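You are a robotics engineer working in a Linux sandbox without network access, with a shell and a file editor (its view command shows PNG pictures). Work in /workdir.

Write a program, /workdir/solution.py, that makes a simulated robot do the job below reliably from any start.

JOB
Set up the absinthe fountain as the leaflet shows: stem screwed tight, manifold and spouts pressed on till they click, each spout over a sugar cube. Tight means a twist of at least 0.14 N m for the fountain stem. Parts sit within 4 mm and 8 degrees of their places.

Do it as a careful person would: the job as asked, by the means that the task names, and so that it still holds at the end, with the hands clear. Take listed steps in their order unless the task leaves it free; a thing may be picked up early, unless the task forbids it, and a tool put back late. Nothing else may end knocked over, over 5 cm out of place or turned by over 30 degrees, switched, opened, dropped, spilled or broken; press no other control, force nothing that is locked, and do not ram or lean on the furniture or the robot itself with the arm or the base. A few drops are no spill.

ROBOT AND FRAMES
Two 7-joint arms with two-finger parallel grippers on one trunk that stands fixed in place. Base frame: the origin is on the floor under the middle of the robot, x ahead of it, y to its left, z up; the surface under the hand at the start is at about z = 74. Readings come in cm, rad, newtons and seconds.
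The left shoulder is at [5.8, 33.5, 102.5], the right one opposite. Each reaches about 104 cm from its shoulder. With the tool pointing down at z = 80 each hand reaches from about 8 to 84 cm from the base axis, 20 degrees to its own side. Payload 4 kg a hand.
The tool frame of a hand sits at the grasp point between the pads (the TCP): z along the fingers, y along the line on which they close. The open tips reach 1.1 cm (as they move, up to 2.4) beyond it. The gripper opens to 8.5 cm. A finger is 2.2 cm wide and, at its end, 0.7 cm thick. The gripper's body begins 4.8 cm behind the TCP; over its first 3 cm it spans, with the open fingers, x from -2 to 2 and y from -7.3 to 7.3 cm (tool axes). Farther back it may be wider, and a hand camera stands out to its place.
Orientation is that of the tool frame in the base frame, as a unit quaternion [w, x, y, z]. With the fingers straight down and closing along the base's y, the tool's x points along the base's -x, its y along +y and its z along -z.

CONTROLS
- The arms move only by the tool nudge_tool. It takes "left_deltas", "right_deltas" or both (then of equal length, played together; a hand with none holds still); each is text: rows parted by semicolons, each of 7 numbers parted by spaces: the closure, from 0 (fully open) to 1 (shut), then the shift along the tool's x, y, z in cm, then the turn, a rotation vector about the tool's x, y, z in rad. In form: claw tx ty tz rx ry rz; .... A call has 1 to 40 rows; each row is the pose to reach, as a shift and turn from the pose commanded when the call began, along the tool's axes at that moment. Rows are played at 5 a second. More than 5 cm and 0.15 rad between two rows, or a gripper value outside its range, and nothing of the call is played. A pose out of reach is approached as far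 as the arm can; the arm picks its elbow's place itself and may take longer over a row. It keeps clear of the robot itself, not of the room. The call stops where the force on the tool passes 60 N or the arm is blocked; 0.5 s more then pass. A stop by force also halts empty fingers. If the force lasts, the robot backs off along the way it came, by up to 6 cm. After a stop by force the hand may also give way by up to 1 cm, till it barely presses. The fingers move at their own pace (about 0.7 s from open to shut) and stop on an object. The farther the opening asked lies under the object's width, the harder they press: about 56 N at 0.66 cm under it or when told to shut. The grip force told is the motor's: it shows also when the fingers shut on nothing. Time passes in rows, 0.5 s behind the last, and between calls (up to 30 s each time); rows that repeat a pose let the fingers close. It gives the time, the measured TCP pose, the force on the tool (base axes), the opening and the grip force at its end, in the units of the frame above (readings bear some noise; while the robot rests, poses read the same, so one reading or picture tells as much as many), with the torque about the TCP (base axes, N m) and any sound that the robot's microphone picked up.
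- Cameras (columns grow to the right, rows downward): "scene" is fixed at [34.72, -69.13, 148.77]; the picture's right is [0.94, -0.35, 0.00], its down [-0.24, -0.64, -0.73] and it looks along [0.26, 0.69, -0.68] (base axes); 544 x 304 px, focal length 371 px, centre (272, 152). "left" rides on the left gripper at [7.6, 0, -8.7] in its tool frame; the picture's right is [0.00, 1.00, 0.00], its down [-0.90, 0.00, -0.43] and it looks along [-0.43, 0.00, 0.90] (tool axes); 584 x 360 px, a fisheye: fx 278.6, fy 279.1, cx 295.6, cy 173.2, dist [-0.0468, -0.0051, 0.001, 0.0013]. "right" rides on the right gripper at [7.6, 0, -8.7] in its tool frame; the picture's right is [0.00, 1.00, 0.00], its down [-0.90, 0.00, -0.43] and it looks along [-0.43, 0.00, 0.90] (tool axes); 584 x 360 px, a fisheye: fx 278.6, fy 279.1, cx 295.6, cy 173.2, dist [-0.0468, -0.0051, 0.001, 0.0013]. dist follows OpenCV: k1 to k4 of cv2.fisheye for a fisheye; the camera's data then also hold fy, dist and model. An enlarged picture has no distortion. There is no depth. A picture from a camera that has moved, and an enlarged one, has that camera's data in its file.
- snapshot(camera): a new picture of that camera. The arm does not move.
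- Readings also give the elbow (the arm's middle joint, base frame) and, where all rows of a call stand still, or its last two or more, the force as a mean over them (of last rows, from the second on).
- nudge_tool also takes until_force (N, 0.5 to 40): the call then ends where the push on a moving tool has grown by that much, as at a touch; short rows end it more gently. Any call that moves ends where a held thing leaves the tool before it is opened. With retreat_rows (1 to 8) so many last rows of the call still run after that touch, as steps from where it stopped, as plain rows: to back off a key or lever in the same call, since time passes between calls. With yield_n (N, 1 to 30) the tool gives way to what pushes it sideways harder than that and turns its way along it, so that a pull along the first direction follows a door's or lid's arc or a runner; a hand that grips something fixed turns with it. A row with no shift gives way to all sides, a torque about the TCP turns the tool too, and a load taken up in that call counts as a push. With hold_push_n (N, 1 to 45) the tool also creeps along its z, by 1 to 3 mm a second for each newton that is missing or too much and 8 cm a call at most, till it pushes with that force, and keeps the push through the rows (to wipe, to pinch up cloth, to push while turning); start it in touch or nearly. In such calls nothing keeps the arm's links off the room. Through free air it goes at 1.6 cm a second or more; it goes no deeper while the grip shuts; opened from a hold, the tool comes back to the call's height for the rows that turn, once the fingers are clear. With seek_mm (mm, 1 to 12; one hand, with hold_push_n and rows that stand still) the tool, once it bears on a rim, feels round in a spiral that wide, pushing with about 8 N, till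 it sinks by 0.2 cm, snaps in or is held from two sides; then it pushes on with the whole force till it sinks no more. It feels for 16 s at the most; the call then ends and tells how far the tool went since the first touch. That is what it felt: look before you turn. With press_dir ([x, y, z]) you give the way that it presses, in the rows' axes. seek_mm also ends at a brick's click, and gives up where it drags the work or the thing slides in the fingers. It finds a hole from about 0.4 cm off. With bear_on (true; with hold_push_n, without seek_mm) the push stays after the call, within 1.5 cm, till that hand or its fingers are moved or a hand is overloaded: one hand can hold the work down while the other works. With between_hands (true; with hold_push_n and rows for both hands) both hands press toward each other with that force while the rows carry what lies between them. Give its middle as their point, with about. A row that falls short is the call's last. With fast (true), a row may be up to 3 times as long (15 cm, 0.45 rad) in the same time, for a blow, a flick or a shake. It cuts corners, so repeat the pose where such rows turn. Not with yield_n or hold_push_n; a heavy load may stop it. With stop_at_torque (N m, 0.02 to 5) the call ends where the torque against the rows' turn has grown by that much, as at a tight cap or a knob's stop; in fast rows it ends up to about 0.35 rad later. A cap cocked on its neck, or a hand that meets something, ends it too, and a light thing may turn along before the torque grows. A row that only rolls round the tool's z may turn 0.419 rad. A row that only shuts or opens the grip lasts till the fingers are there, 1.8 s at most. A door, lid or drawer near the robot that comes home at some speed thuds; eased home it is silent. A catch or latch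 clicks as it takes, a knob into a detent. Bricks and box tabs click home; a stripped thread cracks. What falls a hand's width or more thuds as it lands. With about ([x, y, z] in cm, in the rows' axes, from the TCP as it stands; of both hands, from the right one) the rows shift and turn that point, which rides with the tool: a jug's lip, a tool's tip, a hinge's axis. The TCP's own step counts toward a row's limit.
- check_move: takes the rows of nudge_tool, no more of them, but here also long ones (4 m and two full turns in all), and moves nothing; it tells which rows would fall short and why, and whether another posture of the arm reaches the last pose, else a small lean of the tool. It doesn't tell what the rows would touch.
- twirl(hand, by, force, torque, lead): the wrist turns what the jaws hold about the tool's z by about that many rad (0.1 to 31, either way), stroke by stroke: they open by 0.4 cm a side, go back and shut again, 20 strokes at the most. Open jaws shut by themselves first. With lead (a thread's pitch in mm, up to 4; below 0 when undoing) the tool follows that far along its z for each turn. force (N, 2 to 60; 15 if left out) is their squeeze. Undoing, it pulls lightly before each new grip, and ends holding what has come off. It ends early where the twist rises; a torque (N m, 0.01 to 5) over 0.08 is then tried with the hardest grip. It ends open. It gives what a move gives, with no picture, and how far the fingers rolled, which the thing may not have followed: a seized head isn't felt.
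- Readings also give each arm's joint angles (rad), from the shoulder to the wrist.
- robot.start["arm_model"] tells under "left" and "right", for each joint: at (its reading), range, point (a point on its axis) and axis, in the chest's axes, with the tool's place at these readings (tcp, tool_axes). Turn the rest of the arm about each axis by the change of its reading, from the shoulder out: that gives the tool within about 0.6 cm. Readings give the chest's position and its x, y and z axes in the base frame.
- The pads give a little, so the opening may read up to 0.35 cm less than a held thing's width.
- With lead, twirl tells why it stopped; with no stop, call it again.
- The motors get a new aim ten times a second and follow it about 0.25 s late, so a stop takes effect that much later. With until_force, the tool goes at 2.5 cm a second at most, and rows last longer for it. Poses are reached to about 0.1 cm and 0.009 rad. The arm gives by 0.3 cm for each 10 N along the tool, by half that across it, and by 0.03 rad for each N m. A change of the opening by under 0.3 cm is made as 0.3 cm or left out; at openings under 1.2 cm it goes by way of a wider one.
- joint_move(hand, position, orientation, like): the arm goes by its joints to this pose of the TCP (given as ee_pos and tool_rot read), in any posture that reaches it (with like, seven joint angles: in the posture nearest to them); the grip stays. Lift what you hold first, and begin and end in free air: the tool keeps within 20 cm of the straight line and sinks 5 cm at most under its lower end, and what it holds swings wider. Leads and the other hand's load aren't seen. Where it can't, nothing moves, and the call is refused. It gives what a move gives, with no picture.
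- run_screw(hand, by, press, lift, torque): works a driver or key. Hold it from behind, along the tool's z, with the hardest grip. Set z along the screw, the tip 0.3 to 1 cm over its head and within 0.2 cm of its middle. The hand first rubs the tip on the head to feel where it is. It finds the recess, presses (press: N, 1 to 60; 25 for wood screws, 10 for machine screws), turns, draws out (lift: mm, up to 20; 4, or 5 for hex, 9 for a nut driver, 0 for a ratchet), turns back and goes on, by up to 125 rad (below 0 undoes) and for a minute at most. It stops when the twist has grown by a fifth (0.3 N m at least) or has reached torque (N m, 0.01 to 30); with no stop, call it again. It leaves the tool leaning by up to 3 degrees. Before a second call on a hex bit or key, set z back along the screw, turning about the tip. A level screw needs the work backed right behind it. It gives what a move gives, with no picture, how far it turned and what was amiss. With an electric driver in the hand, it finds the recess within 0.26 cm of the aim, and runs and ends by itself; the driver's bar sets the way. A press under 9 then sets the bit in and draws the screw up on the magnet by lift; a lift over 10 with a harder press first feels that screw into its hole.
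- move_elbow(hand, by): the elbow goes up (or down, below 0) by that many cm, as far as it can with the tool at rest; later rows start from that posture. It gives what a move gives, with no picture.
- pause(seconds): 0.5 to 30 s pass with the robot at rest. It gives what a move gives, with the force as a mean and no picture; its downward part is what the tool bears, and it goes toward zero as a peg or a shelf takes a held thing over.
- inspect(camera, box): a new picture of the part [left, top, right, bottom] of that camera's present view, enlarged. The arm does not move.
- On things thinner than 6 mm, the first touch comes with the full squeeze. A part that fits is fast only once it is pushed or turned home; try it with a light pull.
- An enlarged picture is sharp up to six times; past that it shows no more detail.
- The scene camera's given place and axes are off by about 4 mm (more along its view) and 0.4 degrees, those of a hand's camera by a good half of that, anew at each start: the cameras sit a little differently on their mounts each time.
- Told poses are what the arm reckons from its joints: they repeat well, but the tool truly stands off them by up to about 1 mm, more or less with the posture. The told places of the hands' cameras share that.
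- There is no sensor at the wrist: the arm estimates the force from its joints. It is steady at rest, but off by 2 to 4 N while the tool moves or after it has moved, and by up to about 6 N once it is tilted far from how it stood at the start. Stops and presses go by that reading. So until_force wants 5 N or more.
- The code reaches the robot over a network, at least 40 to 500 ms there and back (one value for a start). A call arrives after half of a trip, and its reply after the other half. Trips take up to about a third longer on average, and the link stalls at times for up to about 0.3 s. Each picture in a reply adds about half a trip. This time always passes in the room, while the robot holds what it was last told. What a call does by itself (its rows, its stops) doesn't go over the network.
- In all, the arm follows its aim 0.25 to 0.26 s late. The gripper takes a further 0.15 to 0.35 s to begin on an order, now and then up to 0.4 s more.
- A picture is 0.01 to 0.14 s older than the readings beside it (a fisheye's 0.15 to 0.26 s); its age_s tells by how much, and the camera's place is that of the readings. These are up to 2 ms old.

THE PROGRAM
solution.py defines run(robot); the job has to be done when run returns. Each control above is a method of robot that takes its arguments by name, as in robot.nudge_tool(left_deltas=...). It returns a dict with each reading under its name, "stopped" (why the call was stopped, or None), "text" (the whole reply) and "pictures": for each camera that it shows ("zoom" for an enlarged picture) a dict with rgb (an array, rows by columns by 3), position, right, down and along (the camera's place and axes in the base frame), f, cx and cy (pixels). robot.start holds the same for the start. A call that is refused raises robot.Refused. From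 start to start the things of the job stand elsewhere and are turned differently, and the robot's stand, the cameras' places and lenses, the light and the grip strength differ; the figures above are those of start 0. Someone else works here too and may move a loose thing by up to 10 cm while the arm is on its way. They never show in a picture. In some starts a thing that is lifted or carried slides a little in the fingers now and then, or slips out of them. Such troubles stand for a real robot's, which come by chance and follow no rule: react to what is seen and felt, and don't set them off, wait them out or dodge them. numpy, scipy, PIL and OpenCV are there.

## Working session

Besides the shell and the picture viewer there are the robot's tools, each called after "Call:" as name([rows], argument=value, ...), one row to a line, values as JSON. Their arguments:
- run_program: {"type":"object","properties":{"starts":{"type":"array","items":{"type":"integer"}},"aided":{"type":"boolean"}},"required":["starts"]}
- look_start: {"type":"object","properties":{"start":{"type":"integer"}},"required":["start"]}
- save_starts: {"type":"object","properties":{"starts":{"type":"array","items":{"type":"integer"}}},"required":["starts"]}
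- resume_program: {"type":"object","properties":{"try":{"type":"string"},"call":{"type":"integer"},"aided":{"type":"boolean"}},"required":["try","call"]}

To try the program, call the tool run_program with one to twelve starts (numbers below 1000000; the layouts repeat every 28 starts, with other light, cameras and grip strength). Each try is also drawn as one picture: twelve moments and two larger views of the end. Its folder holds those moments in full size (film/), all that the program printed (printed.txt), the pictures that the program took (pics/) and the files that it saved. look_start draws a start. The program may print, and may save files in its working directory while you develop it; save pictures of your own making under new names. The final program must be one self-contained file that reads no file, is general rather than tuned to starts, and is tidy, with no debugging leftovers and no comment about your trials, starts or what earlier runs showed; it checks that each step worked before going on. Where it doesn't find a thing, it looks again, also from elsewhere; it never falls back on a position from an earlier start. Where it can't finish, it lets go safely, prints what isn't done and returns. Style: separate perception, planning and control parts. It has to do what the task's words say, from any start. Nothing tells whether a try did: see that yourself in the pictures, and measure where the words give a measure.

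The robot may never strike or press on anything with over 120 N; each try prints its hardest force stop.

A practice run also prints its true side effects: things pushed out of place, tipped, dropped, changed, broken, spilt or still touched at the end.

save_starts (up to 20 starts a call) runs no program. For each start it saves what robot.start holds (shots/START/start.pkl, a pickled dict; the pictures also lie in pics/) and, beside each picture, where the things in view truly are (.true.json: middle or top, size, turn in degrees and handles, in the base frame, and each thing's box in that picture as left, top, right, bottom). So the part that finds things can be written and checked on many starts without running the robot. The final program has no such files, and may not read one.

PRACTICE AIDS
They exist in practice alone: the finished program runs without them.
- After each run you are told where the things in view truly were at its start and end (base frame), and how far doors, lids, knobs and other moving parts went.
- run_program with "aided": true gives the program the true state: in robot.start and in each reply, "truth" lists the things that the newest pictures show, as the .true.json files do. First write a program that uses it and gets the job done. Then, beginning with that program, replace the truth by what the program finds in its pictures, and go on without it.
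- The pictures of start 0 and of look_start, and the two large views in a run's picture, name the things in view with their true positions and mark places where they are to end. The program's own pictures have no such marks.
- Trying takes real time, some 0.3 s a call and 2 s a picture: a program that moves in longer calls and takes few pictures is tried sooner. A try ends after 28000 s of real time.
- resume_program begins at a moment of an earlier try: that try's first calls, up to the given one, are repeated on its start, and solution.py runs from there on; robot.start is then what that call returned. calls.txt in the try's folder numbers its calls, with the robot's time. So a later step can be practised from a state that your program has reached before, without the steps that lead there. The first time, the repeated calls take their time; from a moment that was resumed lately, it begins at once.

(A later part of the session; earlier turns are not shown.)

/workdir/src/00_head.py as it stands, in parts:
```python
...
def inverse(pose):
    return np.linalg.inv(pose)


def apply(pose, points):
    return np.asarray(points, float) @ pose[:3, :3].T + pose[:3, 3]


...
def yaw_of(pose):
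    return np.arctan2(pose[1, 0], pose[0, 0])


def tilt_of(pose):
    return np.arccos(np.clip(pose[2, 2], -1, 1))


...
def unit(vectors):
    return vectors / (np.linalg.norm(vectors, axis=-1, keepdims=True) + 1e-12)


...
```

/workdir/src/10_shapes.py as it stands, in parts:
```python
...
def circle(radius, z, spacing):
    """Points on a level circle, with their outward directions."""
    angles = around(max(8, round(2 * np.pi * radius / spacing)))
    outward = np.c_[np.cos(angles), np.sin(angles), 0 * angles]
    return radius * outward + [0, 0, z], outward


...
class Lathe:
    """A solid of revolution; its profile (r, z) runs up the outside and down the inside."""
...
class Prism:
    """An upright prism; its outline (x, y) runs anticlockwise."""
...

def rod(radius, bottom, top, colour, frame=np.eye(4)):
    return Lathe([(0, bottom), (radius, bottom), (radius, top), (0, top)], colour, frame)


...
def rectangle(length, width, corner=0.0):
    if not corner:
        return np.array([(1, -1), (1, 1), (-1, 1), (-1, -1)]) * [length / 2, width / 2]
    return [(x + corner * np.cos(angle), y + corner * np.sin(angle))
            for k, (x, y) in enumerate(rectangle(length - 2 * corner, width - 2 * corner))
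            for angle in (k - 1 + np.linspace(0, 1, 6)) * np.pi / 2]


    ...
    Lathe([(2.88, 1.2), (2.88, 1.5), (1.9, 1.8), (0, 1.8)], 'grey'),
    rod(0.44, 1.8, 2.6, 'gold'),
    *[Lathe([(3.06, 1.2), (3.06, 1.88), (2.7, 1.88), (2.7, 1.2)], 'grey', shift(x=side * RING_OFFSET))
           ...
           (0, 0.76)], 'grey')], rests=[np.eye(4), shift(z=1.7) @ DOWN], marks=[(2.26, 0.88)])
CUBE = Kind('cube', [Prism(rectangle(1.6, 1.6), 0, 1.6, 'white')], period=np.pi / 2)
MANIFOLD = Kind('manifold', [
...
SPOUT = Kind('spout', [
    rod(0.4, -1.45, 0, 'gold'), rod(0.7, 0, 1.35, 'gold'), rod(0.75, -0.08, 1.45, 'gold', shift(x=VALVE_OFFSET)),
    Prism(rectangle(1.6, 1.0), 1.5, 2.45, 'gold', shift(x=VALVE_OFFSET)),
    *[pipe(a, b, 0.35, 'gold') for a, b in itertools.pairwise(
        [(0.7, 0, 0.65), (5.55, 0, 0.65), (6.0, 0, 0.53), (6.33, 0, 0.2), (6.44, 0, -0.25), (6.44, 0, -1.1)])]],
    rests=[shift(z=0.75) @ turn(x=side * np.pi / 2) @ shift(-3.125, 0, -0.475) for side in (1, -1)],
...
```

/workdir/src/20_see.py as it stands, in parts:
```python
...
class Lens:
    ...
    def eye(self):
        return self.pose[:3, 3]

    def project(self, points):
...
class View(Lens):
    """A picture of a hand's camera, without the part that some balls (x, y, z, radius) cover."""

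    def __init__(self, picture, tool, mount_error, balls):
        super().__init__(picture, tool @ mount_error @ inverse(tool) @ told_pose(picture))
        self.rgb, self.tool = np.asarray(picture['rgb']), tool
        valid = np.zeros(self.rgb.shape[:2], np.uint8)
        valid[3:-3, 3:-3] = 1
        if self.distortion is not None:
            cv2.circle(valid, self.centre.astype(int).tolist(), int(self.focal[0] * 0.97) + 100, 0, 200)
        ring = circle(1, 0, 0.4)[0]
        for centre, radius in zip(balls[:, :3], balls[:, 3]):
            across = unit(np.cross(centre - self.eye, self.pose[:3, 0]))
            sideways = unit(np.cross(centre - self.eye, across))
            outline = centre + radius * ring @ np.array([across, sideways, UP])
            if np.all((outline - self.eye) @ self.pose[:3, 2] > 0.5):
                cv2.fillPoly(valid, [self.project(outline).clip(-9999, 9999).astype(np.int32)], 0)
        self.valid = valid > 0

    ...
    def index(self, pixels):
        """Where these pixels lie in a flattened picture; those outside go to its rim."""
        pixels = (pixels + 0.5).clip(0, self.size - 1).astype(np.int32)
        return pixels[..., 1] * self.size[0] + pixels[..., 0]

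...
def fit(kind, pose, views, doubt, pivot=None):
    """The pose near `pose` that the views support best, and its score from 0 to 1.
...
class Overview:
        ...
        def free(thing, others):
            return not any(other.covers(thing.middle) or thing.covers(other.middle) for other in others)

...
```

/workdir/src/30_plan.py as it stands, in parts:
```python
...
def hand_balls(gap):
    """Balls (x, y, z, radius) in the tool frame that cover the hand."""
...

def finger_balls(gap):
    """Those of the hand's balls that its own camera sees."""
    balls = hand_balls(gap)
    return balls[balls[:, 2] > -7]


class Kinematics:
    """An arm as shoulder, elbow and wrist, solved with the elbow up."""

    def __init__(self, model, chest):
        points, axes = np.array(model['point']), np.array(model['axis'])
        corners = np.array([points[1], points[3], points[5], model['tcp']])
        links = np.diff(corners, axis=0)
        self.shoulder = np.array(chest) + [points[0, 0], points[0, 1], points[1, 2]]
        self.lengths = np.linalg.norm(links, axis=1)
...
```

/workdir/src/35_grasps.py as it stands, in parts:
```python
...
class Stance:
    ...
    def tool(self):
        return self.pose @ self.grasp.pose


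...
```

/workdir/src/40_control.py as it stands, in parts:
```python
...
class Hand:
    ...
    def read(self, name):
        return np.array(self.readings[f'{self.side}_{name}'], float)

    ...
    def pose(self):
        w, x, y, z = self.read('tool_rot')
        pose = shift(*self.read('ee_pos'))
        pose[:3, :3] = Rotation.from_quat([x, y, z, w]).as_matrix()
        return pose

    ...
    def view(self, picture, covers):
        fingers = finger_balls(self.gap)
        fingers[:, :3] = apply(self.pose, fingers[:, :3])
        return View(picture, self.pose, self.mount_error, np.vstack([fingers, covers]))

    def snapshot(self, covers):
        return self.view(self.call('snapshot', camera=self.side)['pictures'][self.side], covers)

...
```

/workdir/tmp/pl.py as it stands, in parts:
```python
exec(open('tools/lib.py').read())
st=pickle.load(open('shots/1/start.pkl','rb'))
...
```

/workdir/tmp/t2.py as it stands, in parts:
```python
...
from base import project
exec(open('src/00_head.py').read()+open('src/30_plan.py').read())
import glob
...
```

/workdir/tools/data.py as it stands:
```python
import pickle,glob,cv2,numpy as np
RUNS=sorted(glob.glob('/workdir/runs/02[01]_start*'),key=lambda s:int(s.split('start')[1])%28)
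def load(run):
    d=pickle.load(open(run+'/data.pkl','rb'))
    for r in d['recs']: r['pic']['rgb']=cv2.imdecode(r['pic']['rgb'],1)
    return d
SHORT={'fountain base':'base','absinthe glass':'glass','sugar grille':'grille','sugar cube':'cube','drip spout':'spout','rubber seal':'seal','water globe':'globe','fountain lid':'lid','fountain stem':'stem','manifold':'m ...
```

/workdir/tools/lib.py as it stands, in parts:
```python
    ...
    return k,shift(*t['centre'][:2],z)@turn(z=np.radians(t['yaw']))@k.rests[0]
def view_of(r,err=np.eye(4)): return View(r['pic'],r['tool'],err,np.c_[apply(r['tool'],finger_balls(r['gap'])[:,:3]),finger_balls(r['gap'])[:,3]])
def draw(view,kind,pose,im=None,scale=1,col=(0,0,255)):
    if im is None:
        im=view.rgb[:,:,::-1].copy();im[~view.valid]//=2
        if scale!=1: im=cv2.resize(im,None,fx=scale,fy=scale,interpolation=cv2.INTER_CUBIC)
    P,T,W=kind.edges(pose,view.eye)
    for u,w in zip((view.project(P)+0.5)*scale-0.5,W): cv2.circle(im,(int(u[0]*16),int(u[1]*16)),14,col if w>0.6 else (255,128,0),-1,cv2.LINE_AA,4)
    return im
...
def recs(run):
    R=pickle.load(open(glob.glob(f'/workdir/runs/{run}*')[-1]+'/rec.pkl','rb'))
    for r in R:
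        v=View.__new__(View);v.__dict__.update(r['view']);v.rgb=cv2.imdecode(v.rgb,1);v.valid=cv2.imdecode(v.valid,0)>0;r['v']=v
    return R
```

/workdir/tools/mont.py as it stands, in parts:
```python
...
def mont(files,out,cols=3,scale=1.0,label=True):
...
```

View /workdir/tmp/m.png

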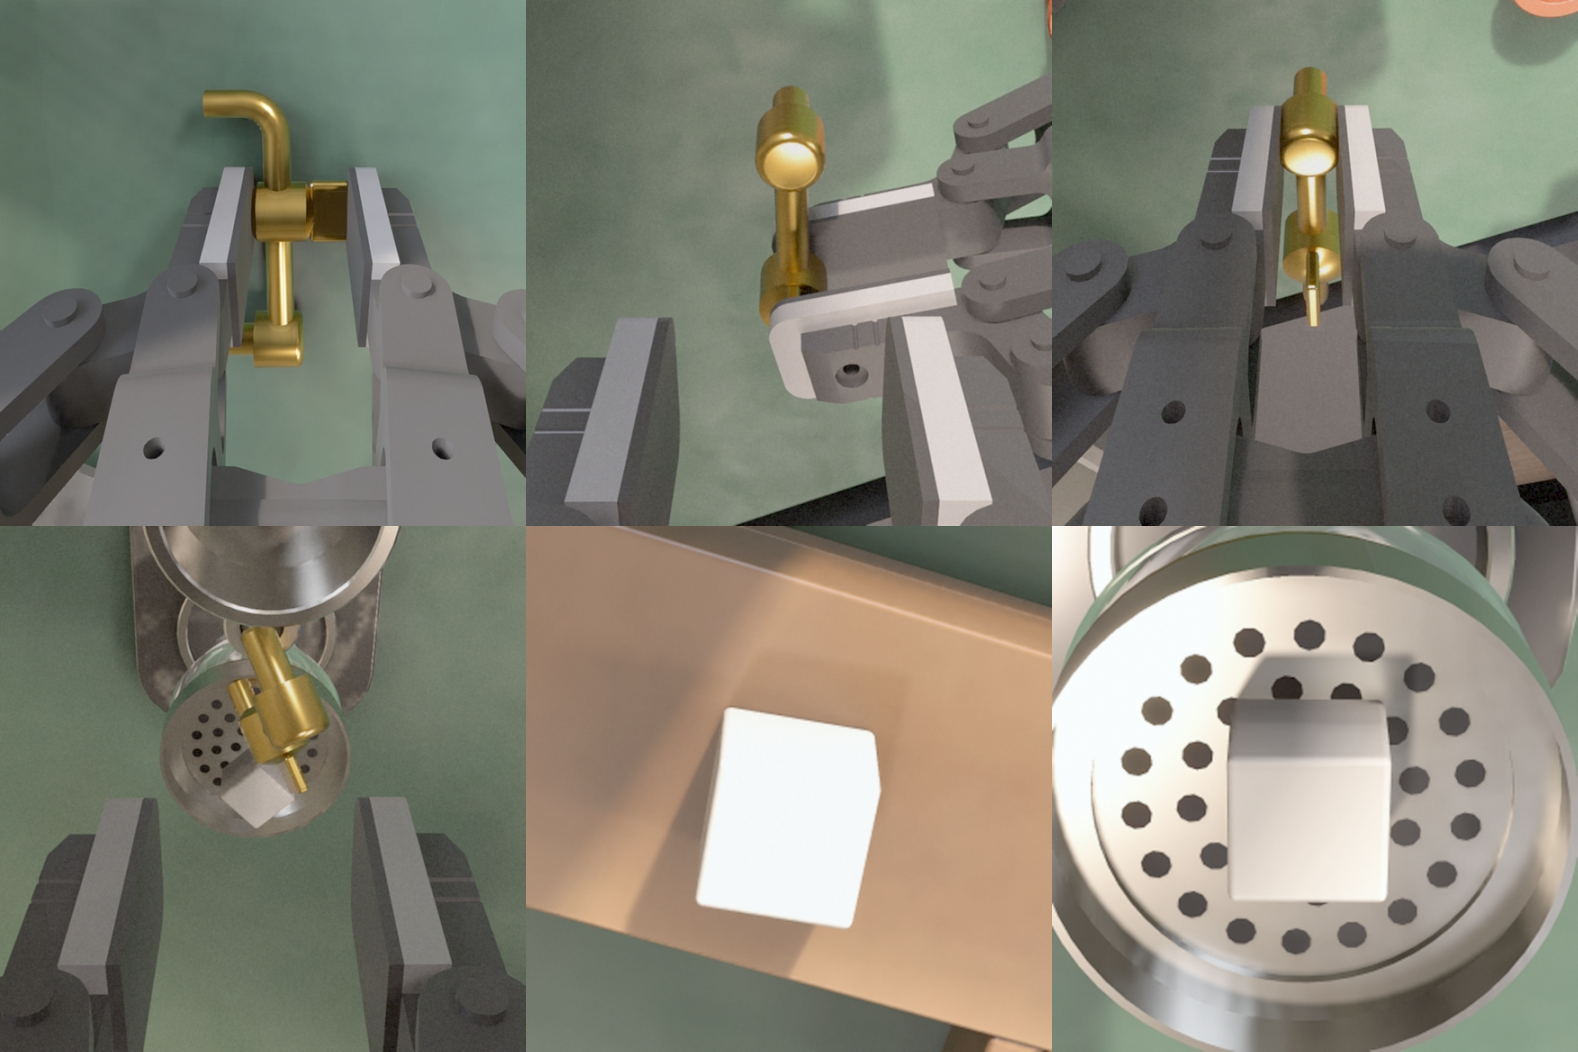

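```bash
cd /workdir; python3 - <<'E'
s=open('src/10_shapes.py').read()
s=s.replace('''def rod(radius, bottom, top, colour, frame=np.eye(4)):
    return Lathe([(0, bottom), (radius, bottom), (radius, top), (0, top)], colour, frame)
''','''def rod(radius, bottom, top, colour, frame=np.eye(4), bevel=0.04):
    return Lathe([(0, bottom + bevel), (radius - bevel, bottom + bevel), (radius, bottom + 3 * bevel),
                  (radius, top - 3 * bevel), (radius - bevel, top - bevel), (0, top - bevel)], colour, frame)
''')
s=s.replace("Prism(rectangle(1.6, 1.0), 1.5, 2.45,","Prism(rectangle(1.6, 0.2), 1.5, 2.45,")
s=s.replace("Prism(rectangle(1.6, 1.6), 0, 1.6, 'white')","Prism(rectangle(1.58, 1.58), 0.05, 1.55, 'white')")
s=s.replace("rod(0.44, 1.8, 2.6, 'gold')","rod(0.44, 1.8, 2.65, 'gold')")
open('src/10_shapes.py','w').write(s)
s=open('src/20_see.py').read()
a=s.index("        ring = circle(1");b=s.index("        self.valid = valid > 0")
s=s[:a]+'''        for points in covers:
            if np.all((points - self.eye) @ self.pose[:3, 2] > 0.5):
                cv2.fillConvexPoly(valid, cv2.convexHull(self.project(points).clip(-9999, 9999).astype(np.int32)), 0)
'''+s[b:]
s=s.replace('''without the part that some balls (x, y, z, radius) cover."""

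    def __init__(self, picture, tool, mount_error, balls):''','''without what lies behind `covers`, the corners of convex bodies."""

    def __init__(self, picture, tool, mount_error, covers):''')
open('src/20_see.py','w').write(s)
s=open('src/30_plan.py').read()
a=s.index("def finger_balls");b=s.index("class Kinematics")
s=s[:a]+'''def shells(balls):
    """Points all round each ball."""
    return balls[:, None, :3] + balls[:, None, 3:] * unit(np.array(list(itertools.product((-1, 0, 1), repeat=3))))


def finger_shells(gap):
    """Points round the parts of the hand that its own camera sees; the space between the pads stays free."""
    balls = hand_balls(gap)
    balls = balls[balls[:, 2] > -7]
    points, side = shells(balls), np.sign(balls[:, 1:2])
    points[..., 1] += side * np.maximum(0, gap / 2 - side * points[..., 1])
    return points


'''+s[b:]
open('src/30_plan.py','w').write(s)
s=open('src/40_control.py').read()
a=s.index("        fingers = finger_balls");b=s.index("    def snapshot")
s=s[:a]+'''        fingers = apply(self.pose, finger_shells(self.gap))
        return View(picture, self.pose, self.mount_error, np.vstack([fingers, shells(covers)]))

'''+s[b:]
open('src/40_control.py','w').write(s)
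s=open('tools/lib.py').read()
s=s.replace("np.c_[apply(r['tool'],finger_balls(r['gap'])[:,:3]),finger_balls(r['gap'])[:,3]])","apply(r['tool'],finger_shells(r['gap'])))")
s+='''def remask(v,gap):
    pic=dict(f=v.focal[0],cx=v.centre[0],cy=v.centre[1],rgb=v.rgb,right=v.pose[:3,0],down=v.pose[:3,1],along=v.pose[:3,2],position=v.pose[:3,3])
    return View(pic,v.tool,np.eye(4),apply(v.tool,finger_shells(gap)))
'''
open('tools/lib.py','w').write(s)
E
cat > tmp/z.py <<'E'
exec(open('tools/lib.py').read())
R={r['n']:r for r in recs('023')};ims=[]
def rep(n,K,P,s,box):
    r=R[n];c=apply(P,box);t=min(r['truth'],key=lambda t:np.linalg.norm(c-t['centre']));print(n,K.name,round(s,2),c-t['centre'],round(np.degrees(tilt_of(P)),1),t['tilt'],round(np.degrees(yaw_of(P)),1),t['yaw'])
B=(3.125,0,.475);D=np.array([0.15, 0.03, 0.15, 0.01, 0.05, 0.02])
r=R[289];v=remask(r['v'],2.5);P,s=fit(SPOUT,r['pose'],[v],D,r['pivot']);rep(289,SPOUT,P,s,B);ims.append(draw(v,SPOUT,P))
r=R[293];v=r['v'];P,s=fit(SPOUT,r['pose'],[v],r['doubt'],r['pivot']);rep(293,SPOUT,P,s,B);ims.append(draw(v,SPOUT,P))
H=inverse(R[299]['v'].tool)@P
for n in(299,305,309,313,325):
    r=R[n];v=remask(r['v'],1.4);P,s=fit(SPOUT,v.tool@H,[v],D,r['pivot']);rep(n,SPOUT,P,s,B);ims.append(draw(v,SPOUT,P))
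for n in(207,226,212,231):
    r=R[n];v=remask(r['v'],1.6 if n in(207,226) else 2.6);P,s=fit(CUBE,r['pose'],[v],r['doubt'],r['pivot']);rep(n,CUBE,P,s,(0,0,.8))
ims.append(draw(v,CUBE,P))
mont(ims,'tmp/m.png',4,0.7)
E
python3 tmp/z.py
```

```text
289 spout 0.48 [ 0.26  0.18 -0.09] 0.1 0 154.7 156.0
293 spout 0.52 [-0.01  0.1  -0.11] 0.2 1 153.6 155.0
299 spout 0.64 [-0.16  0.1  -0.15] 2.4 1 155.1 155.0
305 spout 0.64 [-0.06  0.21 -0.2 ] 0.7 3 107.8 108.0
309 spout 0.63 [-0.05  0.21 -0.16] 2.9 1 107.1 107.0
313 spout 0.66 [-0.05  0.1  -0.11] 2.7 1 107.4 107.0
325 spout 0.64 [ 0.    0.12 -0.11] 5.5 4 106.9 107.0
207 cube 0.4 [ 0.11 -0.09 -0.  ] 3.7 0 -167.1 -167.0
226 cube 0.61 [ 0.16 -0.05 -0.  ] 3.9 0 -167.6 -77.0
212 cube 0.6 [ 0.23 -0.02  0.1 ] 0.4 0 102.9 -167.0
231 cube 0.75 [ 0.16 -0.    0.07] 0.3 0 103.9 -76.0
```

View /workdir/tmp/m.png

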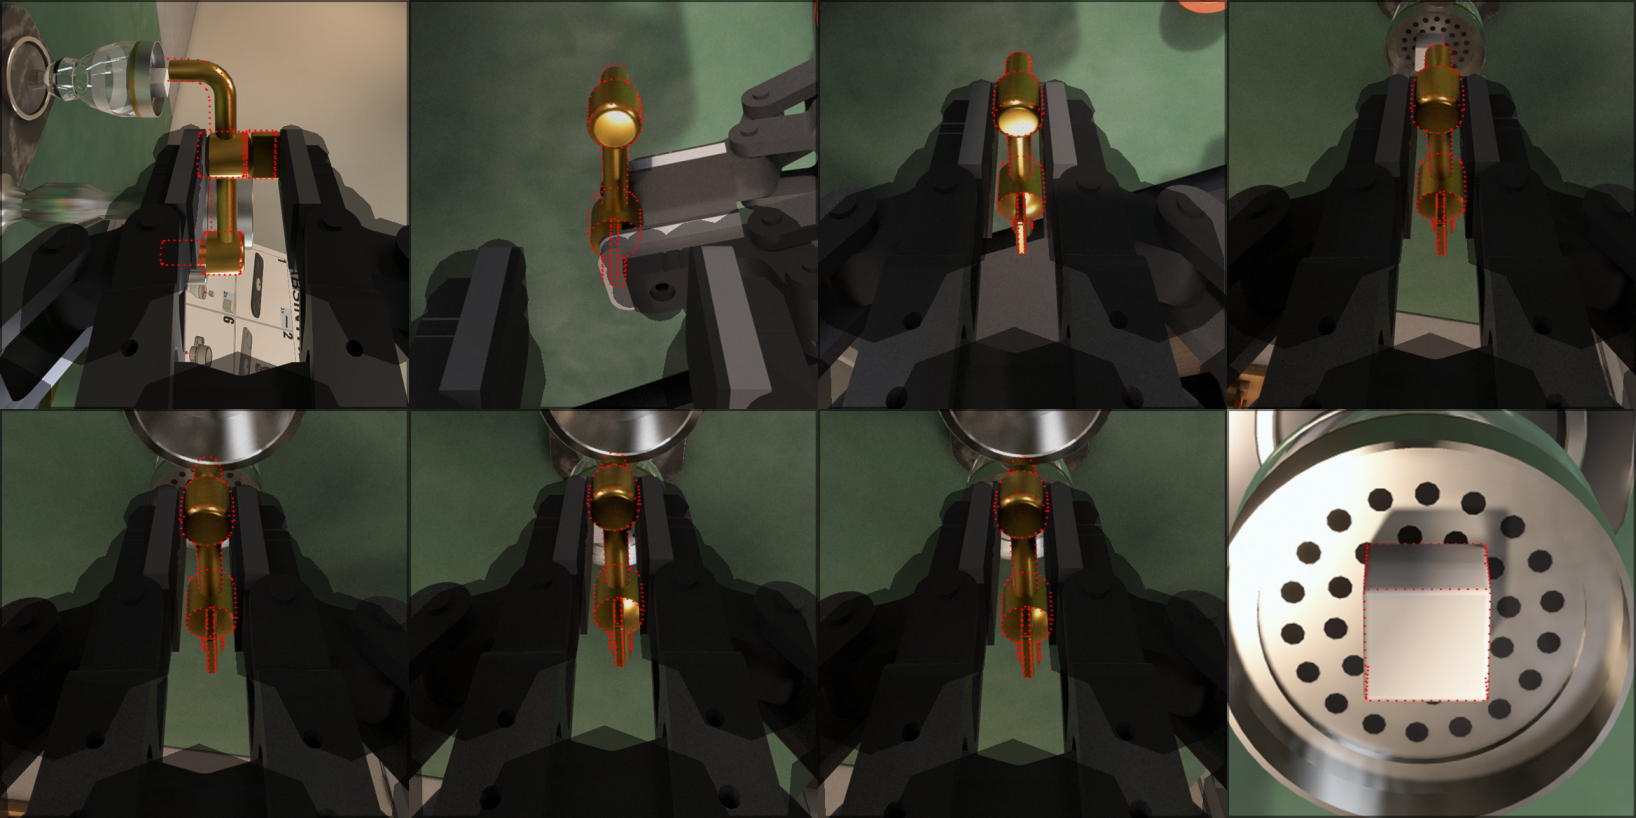

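```bash
cd /workdir; ls; wc -l src/*.py
```

```text
dev
pics
runs
shots
solution.py
src
start0
tmp
tools
   88 src/00_head.py
  253 src/10_shapes.py
  306 src/20_see.py
  162 src/30_plan.py
  198 src/35_grasps.py
  151 src/40_control.py
  118 src/45_place.py
  244 src/50_job.py
 1520 total
```

```bash
cd /workdir; cat src/00_head.py src/10_shapes.py
```

```text
"""Sets up the absinthe fountain in the order of its leaflet.

The file has five parts: the shapes of the things, perception (edge models
fitted to the hand cameras' pictures), planning (kinematics, clearance, grasps),
control (the hands) and the job itself.  Lengths are in cm, angles in rad,
forces in N; a pose is a 4 x 4 matrix in the robot's base frame.
"""
import copy
import itertools
from dataclasses import dataclass
from functools import cached_property

import cv2
import numpy as np
from scipy import ndimage, optimize
from scipy.spatial import cKDTree
from scipy.spatial.transform import Rotation

TABLE = 74.0


class Trouble(Exception):
    """A step did not go as it should; the message says how."""


class Lost(Trouble):
    """A thing is not where it was thought to be."""

    def __init__(self, thing, message):
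        super().__init__(message)
        self.thing = thing


# ----------------------------------------------------------------- geometry

def shift(x=0.0, y=0.0, z=0.0):
    pose = np.eye(4)
    pose[:3, 3] = x, y, z
    return pose


def turn(x=0.0, y=0.0, z=0.0):
    """The pose of a rotation vector."""
    pose = np.eye(4)
    pose[:3, :3] = cv2.Rodrigues(np.array([x, y, z], float))[0]
    return pose


def inverse(pose):
    return np.linalg.inv(pose)


def apply(pose, points):
    return np.asarray(points, float) @ pose[:3, :3].T + pose[:3, 3]


def lifted(pose, height):
    return shift(z=height) @ pose


def rotation_vector(pose):
    return Rotation.from_matrix(pose[:3, :3]).as_rotvec()


def yaw_of(pose):
    return np.arctan2(pose[1, 0], pose[0, 0])


def tilt_of(pose):
    return np.arccos(np.clip(pose[2, 2], -1, 1))


def distance(a, b):
    return np.linalg.norm(a[:3, 3] - b[:3, 3])


def unit(vectors):
    return vectors / (np.linalg.norm(vectors, axis=-1, keepdims=True) + 1e-12)


def around(count):
    return np.arange(count) * 2 * np.pi / count


UP = np.array([0.0, 0.0, 1.0])
DOWN = turn(y=np.pi)


# ------------------------------------------------------------------- shapes

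def spread_along(corners, spacing):
    """Points along a polyline, with its direction at each."""
    points, directions = [], []
    for a, b in zip(corners[:-1], corners[1:]):
        count = max(1, round(np.linalg.norm(b - a) / spacing))
        points.append(a + np.outer((np.arange(count) + 0.5) / count, b - a))
        directions.append(np.tile(unit(b - a), (count, 1)))
    return np.vstack(points), np.vstack(directions)


def circle(radius, z, spacing):
    """Points on a level circle, with their outward directions."""
    angles = around(max(8, round(2 * np.pi * radius / spacing)))
    outward = np.c_[np.cos(angles), np.sin(angles), 0 * angles]
    return radius * outward + [0, 0, z], outward


def within(polygon, x, y):
    inside = np.zeros(x.shape, bool)
    for (x0, y0), (x1, y1) in zip(polygon, np.roll(polygon, -1, axis=0)):
        if y0 != y1:
            inside ^= ((y0 > y) != (y1 > y)) & (x < x0 + (y - y0) * (x1 - x0) / (y1 - y0))
    return inside


class Lathe:
    """A solid of revolution; its profile (r, z) runs up the outside and down the inside."""

    def __init__(self, profile, colour, frame=np.eye(4)):
        self.profile, self.colour, self.frame = np.array(profile, float), colour, frame

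    def contains(self, points):
        return within(self.profile, np.hypot(points[..., 0], points[..., 1]), points[..., 2])

    def skin(self, spacing):
        """Points of the surface and their normals."""
        rings = []
        for (r, z), (dr, dz) in zip(*spread_along(self.profile, spacing)):
            points, outward = circle(r, z, spacing)
            rings.append((points, dz * outward - [0, 0, dr]))
        return [np.vstack(column) for column in zip(*rings)]

    def edges(self, eye, spacing):
        """Creases and outline as seen from `eye`: points, tangents and normals."""
        found = []
        sides = unit(np.diff(self.profile, axis=0))
        for (r, z), before, after in zip(self.profile[1:], sides, sides[1:]):
            if before @ after < 0.8:
                points, outward = circle(r, z, spacing)
                dr, dz = unit(before + after)
                found.append((points, np.cross(UP, outward), dz * outward - [0, 0, dr]))
        places, sides = spread_along(self.profile, spacing)
        (r, z), (dr, dz) = places.T, sides.T
        cosine = (r + dr * (eye[2] - z) / np.maximum(dz, 1e-6)) / (np.hypot(*eye[:2]) + 1e-6)
        grazed = (np.abs(cosine) < 1) & (dz > 0.2)
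        for sign in (-1, 1):
            angle = np.arctan2(eye[1], eye[0]) + sign * np.arccos(np.clip(cosine, -1, 1))
            outward = np.c_[np.cos(angle), np.sin(angle), 0 * angle]
            points = r[:, None] * outward + np.outer(z, UP)
            normals = dz[:, None] * outward - np.outer(dr, UP)
            found.append((points[grazed], unit(np.cross(normals, eye - points))[grazed], normals[grazed]))
        return [np.vstack(column) for column in zip(*found)]


class Prism:
    """An upright prism; its outline (x, y) runs anticlockwise."""

    def __init__(self, outline, bottom, top, colour, frame=np.eye(4)):
        self.outline, self.bottom, self.top = np.array(outline, float), bottom, top
        self.colour, self.frame = colour, frame
        self.loop = np.c_[np.vstack([self.outline, self.outline[:1]]), np.zeros(len(outline) + 1)]

    def contains(self, points):
        x, y, z = np.moveaxis(points, -1, 0)
        return within(self.outline, x, y) & (z > self.bottom) & (z < self.top)

    def skin(self, spacing):
        low, high = self.outline.min(axis=0), self.outline.max(axis=0)
        x, y = np.meshgrid(*[spread_along(np.array([[a], [b]]), spacing)[0] for a, b in zip(low, high)])
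        face = np.c_[x.ravel(), y.ravel(), 0 * x.ravel()][within(self.outline, x, y).ravel()]
        found = [(face + z * UP, 0 * face + side * UP) for z, side in ((self.bottom, -1), (self.top, 1))]
        wall, along = spread_along(self.loop, spacing)
        for z in spread_along(np.array([[self.bottom], [self.top]]), spacing)[0]:
            found.append((wall + z * UP, np.cross(along, UP)))
        return [np.vstack(column) for column in zip(*found)]

    def edges(self, eye, spacing):
        wall, along = spread_along(self.loop, spacing)
        found = [(wall + z * UP, along, unit(np.cross(along, UP) + side * UP))
                 for z, side in ((self.bottom, -1), (self.top, 1))]
        sides = unit(np.diff(self.loop, axis=0))
        for corner, before, after in zip(self.loop, np.roll(sides, 1, axis=0), sides):
            if before @ after < 0.5:
                points, up = spread_along(corner + np.outer([self.bottom, self.top], UP), spacing)
                found.append((points, up, np.cross(unit(before + after), up)))
        return [np.vstack(column) for column in zip(*found)]


def rod(radius, bottom, top, colour, frame=np.eye(4), bevel=0.04):
    return Lathe([(0, bottom + bevel), (radius - bevel, bottom + bevel), (radius, bottom + 3 * bevel),
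                  (radius, top - 3 * bevel), (radius - bevel, top - bevel), (0, top - bevel)], colour, frame)


def pipe(start, end, radius, colour):
    way = np.subtract(end, start)
    slant = np.arctan2(way[0], way[2])
    return Lathe([(radius, 0), (radius, np.linalg.norm(way))], colour, shift(*start) @ turn(y=slant))


def rectangle(length, width, corner=0.0):
    if not corner:
        return np.array([(1, -1), (1, 1), (-1, 1), (-1, -1)]) * [length / 2, width / 2]
    return [(x + corner * np.cos(angle), y + corner * np.sin(angle))
            for k, (x, y) in enumerate(rectangle(length - 2 * corner, width - 2 * corner))
            for angle in (k - 1 + np.linspace(0, 1, 6)) * np.pi / 2]


class Kind:
    """The shape that things of one kind share.

    `rests` are the poses in which such a thing stays put at the origin of a level
    surface, the usual one first; `period` is the turn about its own z after
    which it looks the same (0 for a round thing); `marks` are circles (r, z)
    that show on it besides its edges.
    """

    def __init__(self, name, solids, rests=(np.eye(4),), period=0.0, marks=()):
        self.name, self.solids, self.rests, self.period, self.marks = name, solids, rests, period, marks
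        self.surface = np.vstack([apply(solid.frame, solid.skin(0.6)[0]) for solid in solids])
        low, high = self.surface.min(axis=0), self.surface.max(axis=0)
        self.middle = (low + high) / 2
        self.radius = np.linalg.norm(self.surface - self.middle, axis=1).max()
        self.spacing = 0.08 + 0.03 * self.radius

    def seen(self, points, normals, eye):
        """Which of these points of its own the shape does not hide from `eye`."""
        reach = np.r_[0, np.geomspace(0.08, min(2 * self.radius, 12), 36)]
        rays = (points + 0.05 * normals)[:, None] + unit(eye - points)[:, None] * reach[:, None]
        hidden = np.zeros(len(points), bool)
        for solid in self.solids:
            if solid.colour != 'clear':
                hidden |= solid.contains(apply(inverse(solid.frame), rays)).any(axis=1)
        return ~hidden

    def edges(self, pose, eye):
        """The edges that show from `eye`: points, tangents and weights, in the base frame."""
        eye = apply(inverse(pose), eye)
        found = []
        for solid in self.solids:
            points, tangents, normals = solid.edges(apply(inverse(solid.frame), eye), self.spacing)
            axes = solid.frame[:3, :3].T
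            weights = np.full(len(points), 0.25 if solid.colour == 'clear' else 1.0)
            if solid.colour == 'grey':
                # Metal that does not face upward mirrors the table and hardly shows against it.
                weights = np.interp(normals @ axes @ pose[2, :3], [-0.3, 0.4], [0.25, 1.0])
            found.append(np.c_[apply(solid.frame, points), tangents @ axes, normals @ axes, weights])
        for radius, z in self.marks:
            points, outward = circle(radius, z, self.spacing)
            found.append(np.c_[points, np.cross(UP, outward), 0 * points + UP, np.ones(len(points))])
        found = np.vstack(found)
        found = found[self.seen(found[:, :3], found[:, 6:9], eye)]
        return apply(pose, found[:, :3]), found[:, 3:6] @ pose[:3, :3].T, found[:, 9]

    def patches(self, pose, eye):
        """Points of the faces that show from `eye`, by their colour."""
        eye, found = apply(inverse(pose), eye), {}
        for solid in self.solids:
            if solid.colour != 'clear':
                points, normals = solid.skin(2.5 * self.spacing)
                points, normals = apply(solid.frame, points), normals @ solid.frame[:3, :3].T
                facing = np.sum(normals * unit(eye - points), axis=1) > 0.55
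                if solid.colour == 'grey':
                    facing &= normals @ pose[2, :3] > 0.7
                points = points[facing][self.seen(points[facing], normals[facing], eye)]
                found.setdefault(solid.colour, []).append(apply(pose, points))
        return {colour: np.vstack(points) for colour, points in found.items()}


def lying(height, middle, slope=0.0):
    """The rest of a round thing on its side: the point `middle` of its axis is at `height`."""
    return shift(z=height) @ turn(y=np.pi / 2 + slope) @ shift(z=-middle)


RING_OFFSET, SOCKET_OFFSET, SOCKET_TOP, VALVE_OFFSET, BLOCK_TOP = 9.7, 3.4, 2.62, 3.62, 2.0

BASE = Kind('base', [
    Prism(rectangle(27.7, 9.4, 3.5), 0, 1.2, 'grey'),
    Lathe([(2.88, 1.2), (2.88, 1.5), (1.9, 1.8), (0, 1.8)], 'grey'),
    rod(0.44, 1.8, 2.65, 'gold'),
    *[Lathe([(3.06, 1.2), (3.06, 1.88), (2.7, 1.88), (2.7, 1.2)], 'grey', shift(x=side * RING_OFFSET))
      for side in (-1, 1)]], period=np.pi)
STEM = Kind('stem', [
    Lathe([(0, 0), (1.8, 0), (1.8, 1.4), (1.1, 2.2), (0.9, 3.0), (1.3, 4.2), (1.3, 6.5), (0.85, 7.5),
           (0.8, 9.8), (1.38, 10.7), (1.38, 11.2), (0, 11.2)], 'grey'),
    rod(0.6, 11.2, 12.4, 'gold')], rests=[lying(1.58, 6.2, 0.042), np.eye(4)])
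GLASS = Kind('glass', [
    Lathe([(0, 0), (2.6, 0), (2.6, 0.25), (0.8, 0.4), (0.7, 1.4), (1.4, 2.2), (1.65, 3.2), (1.2, 4.0),
           (2.0, 5.2), (2.54, 6.9), (2.8, 8.4), (2.8, 8.8)], 'clear')],
    rests=[np.eye(4), lying(2.7, 4.4, -0.023)],
    marks=[(2.81, 8.8), (2.6, 8.8), (2.76, 8.38), (2.2, 5.84), (2.56, 6.9), (1.28, 4.12)])
GRILLE = Kind('grille', [
    Lathe([(0, 0), (2.45, 0), (2.45, 0.7), (2.86, 0.7), (2.86, 1.7), (2.74, 1.7), (2.7, 1.04), (2.26, 0.86),
           (0, 0.76)], 'grey')], rests=[np.eye(4), shift(z=1.7) @ DOWN], marks=[(2.26, 0.88)])
CUBE = Kind('cube', [Prism(rectangle(1.58, 1.58), 0.05, 1.55, 'white')], period=np.pi / 2)
MANIFOLD = Kind('manifold', [
    Lathe([(0, 0), (1.15, 0), (1.15, 2.1), (2.39, 2.1), (2.39, 5.0), (2.05, 5.0), (2.0, 2.7), (0, 2.7)], 'grey'),
    *[Lathe([(0, 0.4), (0.83, 0.4), (0.83, SOCKET_TOP), (0.48, SOCKET_TOP), (0.48, 1.0), (0, 1.0)], 'grey',
            shift(x=side * SOCKET_OFFSET)) for side in (-1, 1)]], period=np.pi)
SPOUT = Kind('spout', [
    rod(0.4, -1.45, 0, 'gold'), rod(0.7, 0, 1.35, 'gold'), rod(0.75, -0.08, 1.45, 'gold', shift(x=VALVE_OFFSET)),
    Prism(rectangle(1.6, 0.2), 1.5, 2.45, 'gold', shift(x=VALVE_OFFSET)),
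    *[pipe(a, b, 0.35, 'gold') for a, b in itertools.pairwise(
        [(0.7, 0, 0.65), (5.55, 0, 0.65), (6.0, 0, 0.53), (6.33, 0, 0.2), (6.44, 0, -0.25), (6.44, 0, -1.1)])]],
    rests=[shift(z=0.75) @ turn(x=side * np.pi / 2) @ shift(-3.125, 0, -0.475) for side in (1, -1)],
    period=2 * np.pi)
SEAL = Kind('seal', [
    Lathe([(1.6, 0), (2.0, 0), (2.0, 2.5), (2.4, 2.5), (2.4, 3.0), (1.65, 3.0), (1.56, 2.72), (1.6, 0)], 'red')],
    rests=[np.eye(4), lying(2.2, 1.5, -0.197), shift(z=3.0) @ DOWN])
GLOBE = Kind('globe', [
    Lathe([(0, 0), (1.4, 0), (1.4, 2.1), (3.0, 2.6), (4.2, 3.8), (4.7, 5.5), (4.4, 7.4), (3.5, 8.9),
           (2.8, 9.45), (2.8, 11.0)], 'clear')],
    marks=[(2.82, 11.0), (2.56, 11.0), (2.5, 9.64)])
LID = Kind('lid', [
    Lathe([(0, 0), (2.4, 0), (2.4, 0.8), (2.9, 0.8), (2.9, 1.1), (1.8, 1.7), (0.45, 2.1), (0.45, 2.8),
           (0.9, 2.8), (0.9, 3.7), (0.5, 4.0), (0, 4.1)], 'grey')])
BLOCK = Kind('block', [
    Prism(rectangle(15, 4.4), 0, BLOCK_TOP, 'wood', shift(y=1.2)),
    *[Prism(rectangle(1.6, 2.4), 0, 1.6, 'wood', shift(side * 5.8, -2.2)) for side in (-1, 1)]],
    period=2 * np.pi)
LEAFLET = Kind('leaflet', [
    Prism(rectangle(42, 29.7), -0.3, 0, 'white', shift(y=-9.65) @ turn(x=1.1) @ shift(y=14.85))], period=2 * np.pi)


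@dataclass(eq=False)
class Thing:
    kind: Kind
    pose: np.ndarray
    fitted: bool = False

    @property
    def middle(self):
        return apply(self.pose, self.kind.middle)

    def surface(self):
        return apply(self.pose, self.kind.surface)

    def covers(self, point):
        """Whether a point lies within the thing's outline as seen from above."""
        return np.linalg.norm(self.surface()[:, :2] - point[:2], axis=1).min() < 0.6
```

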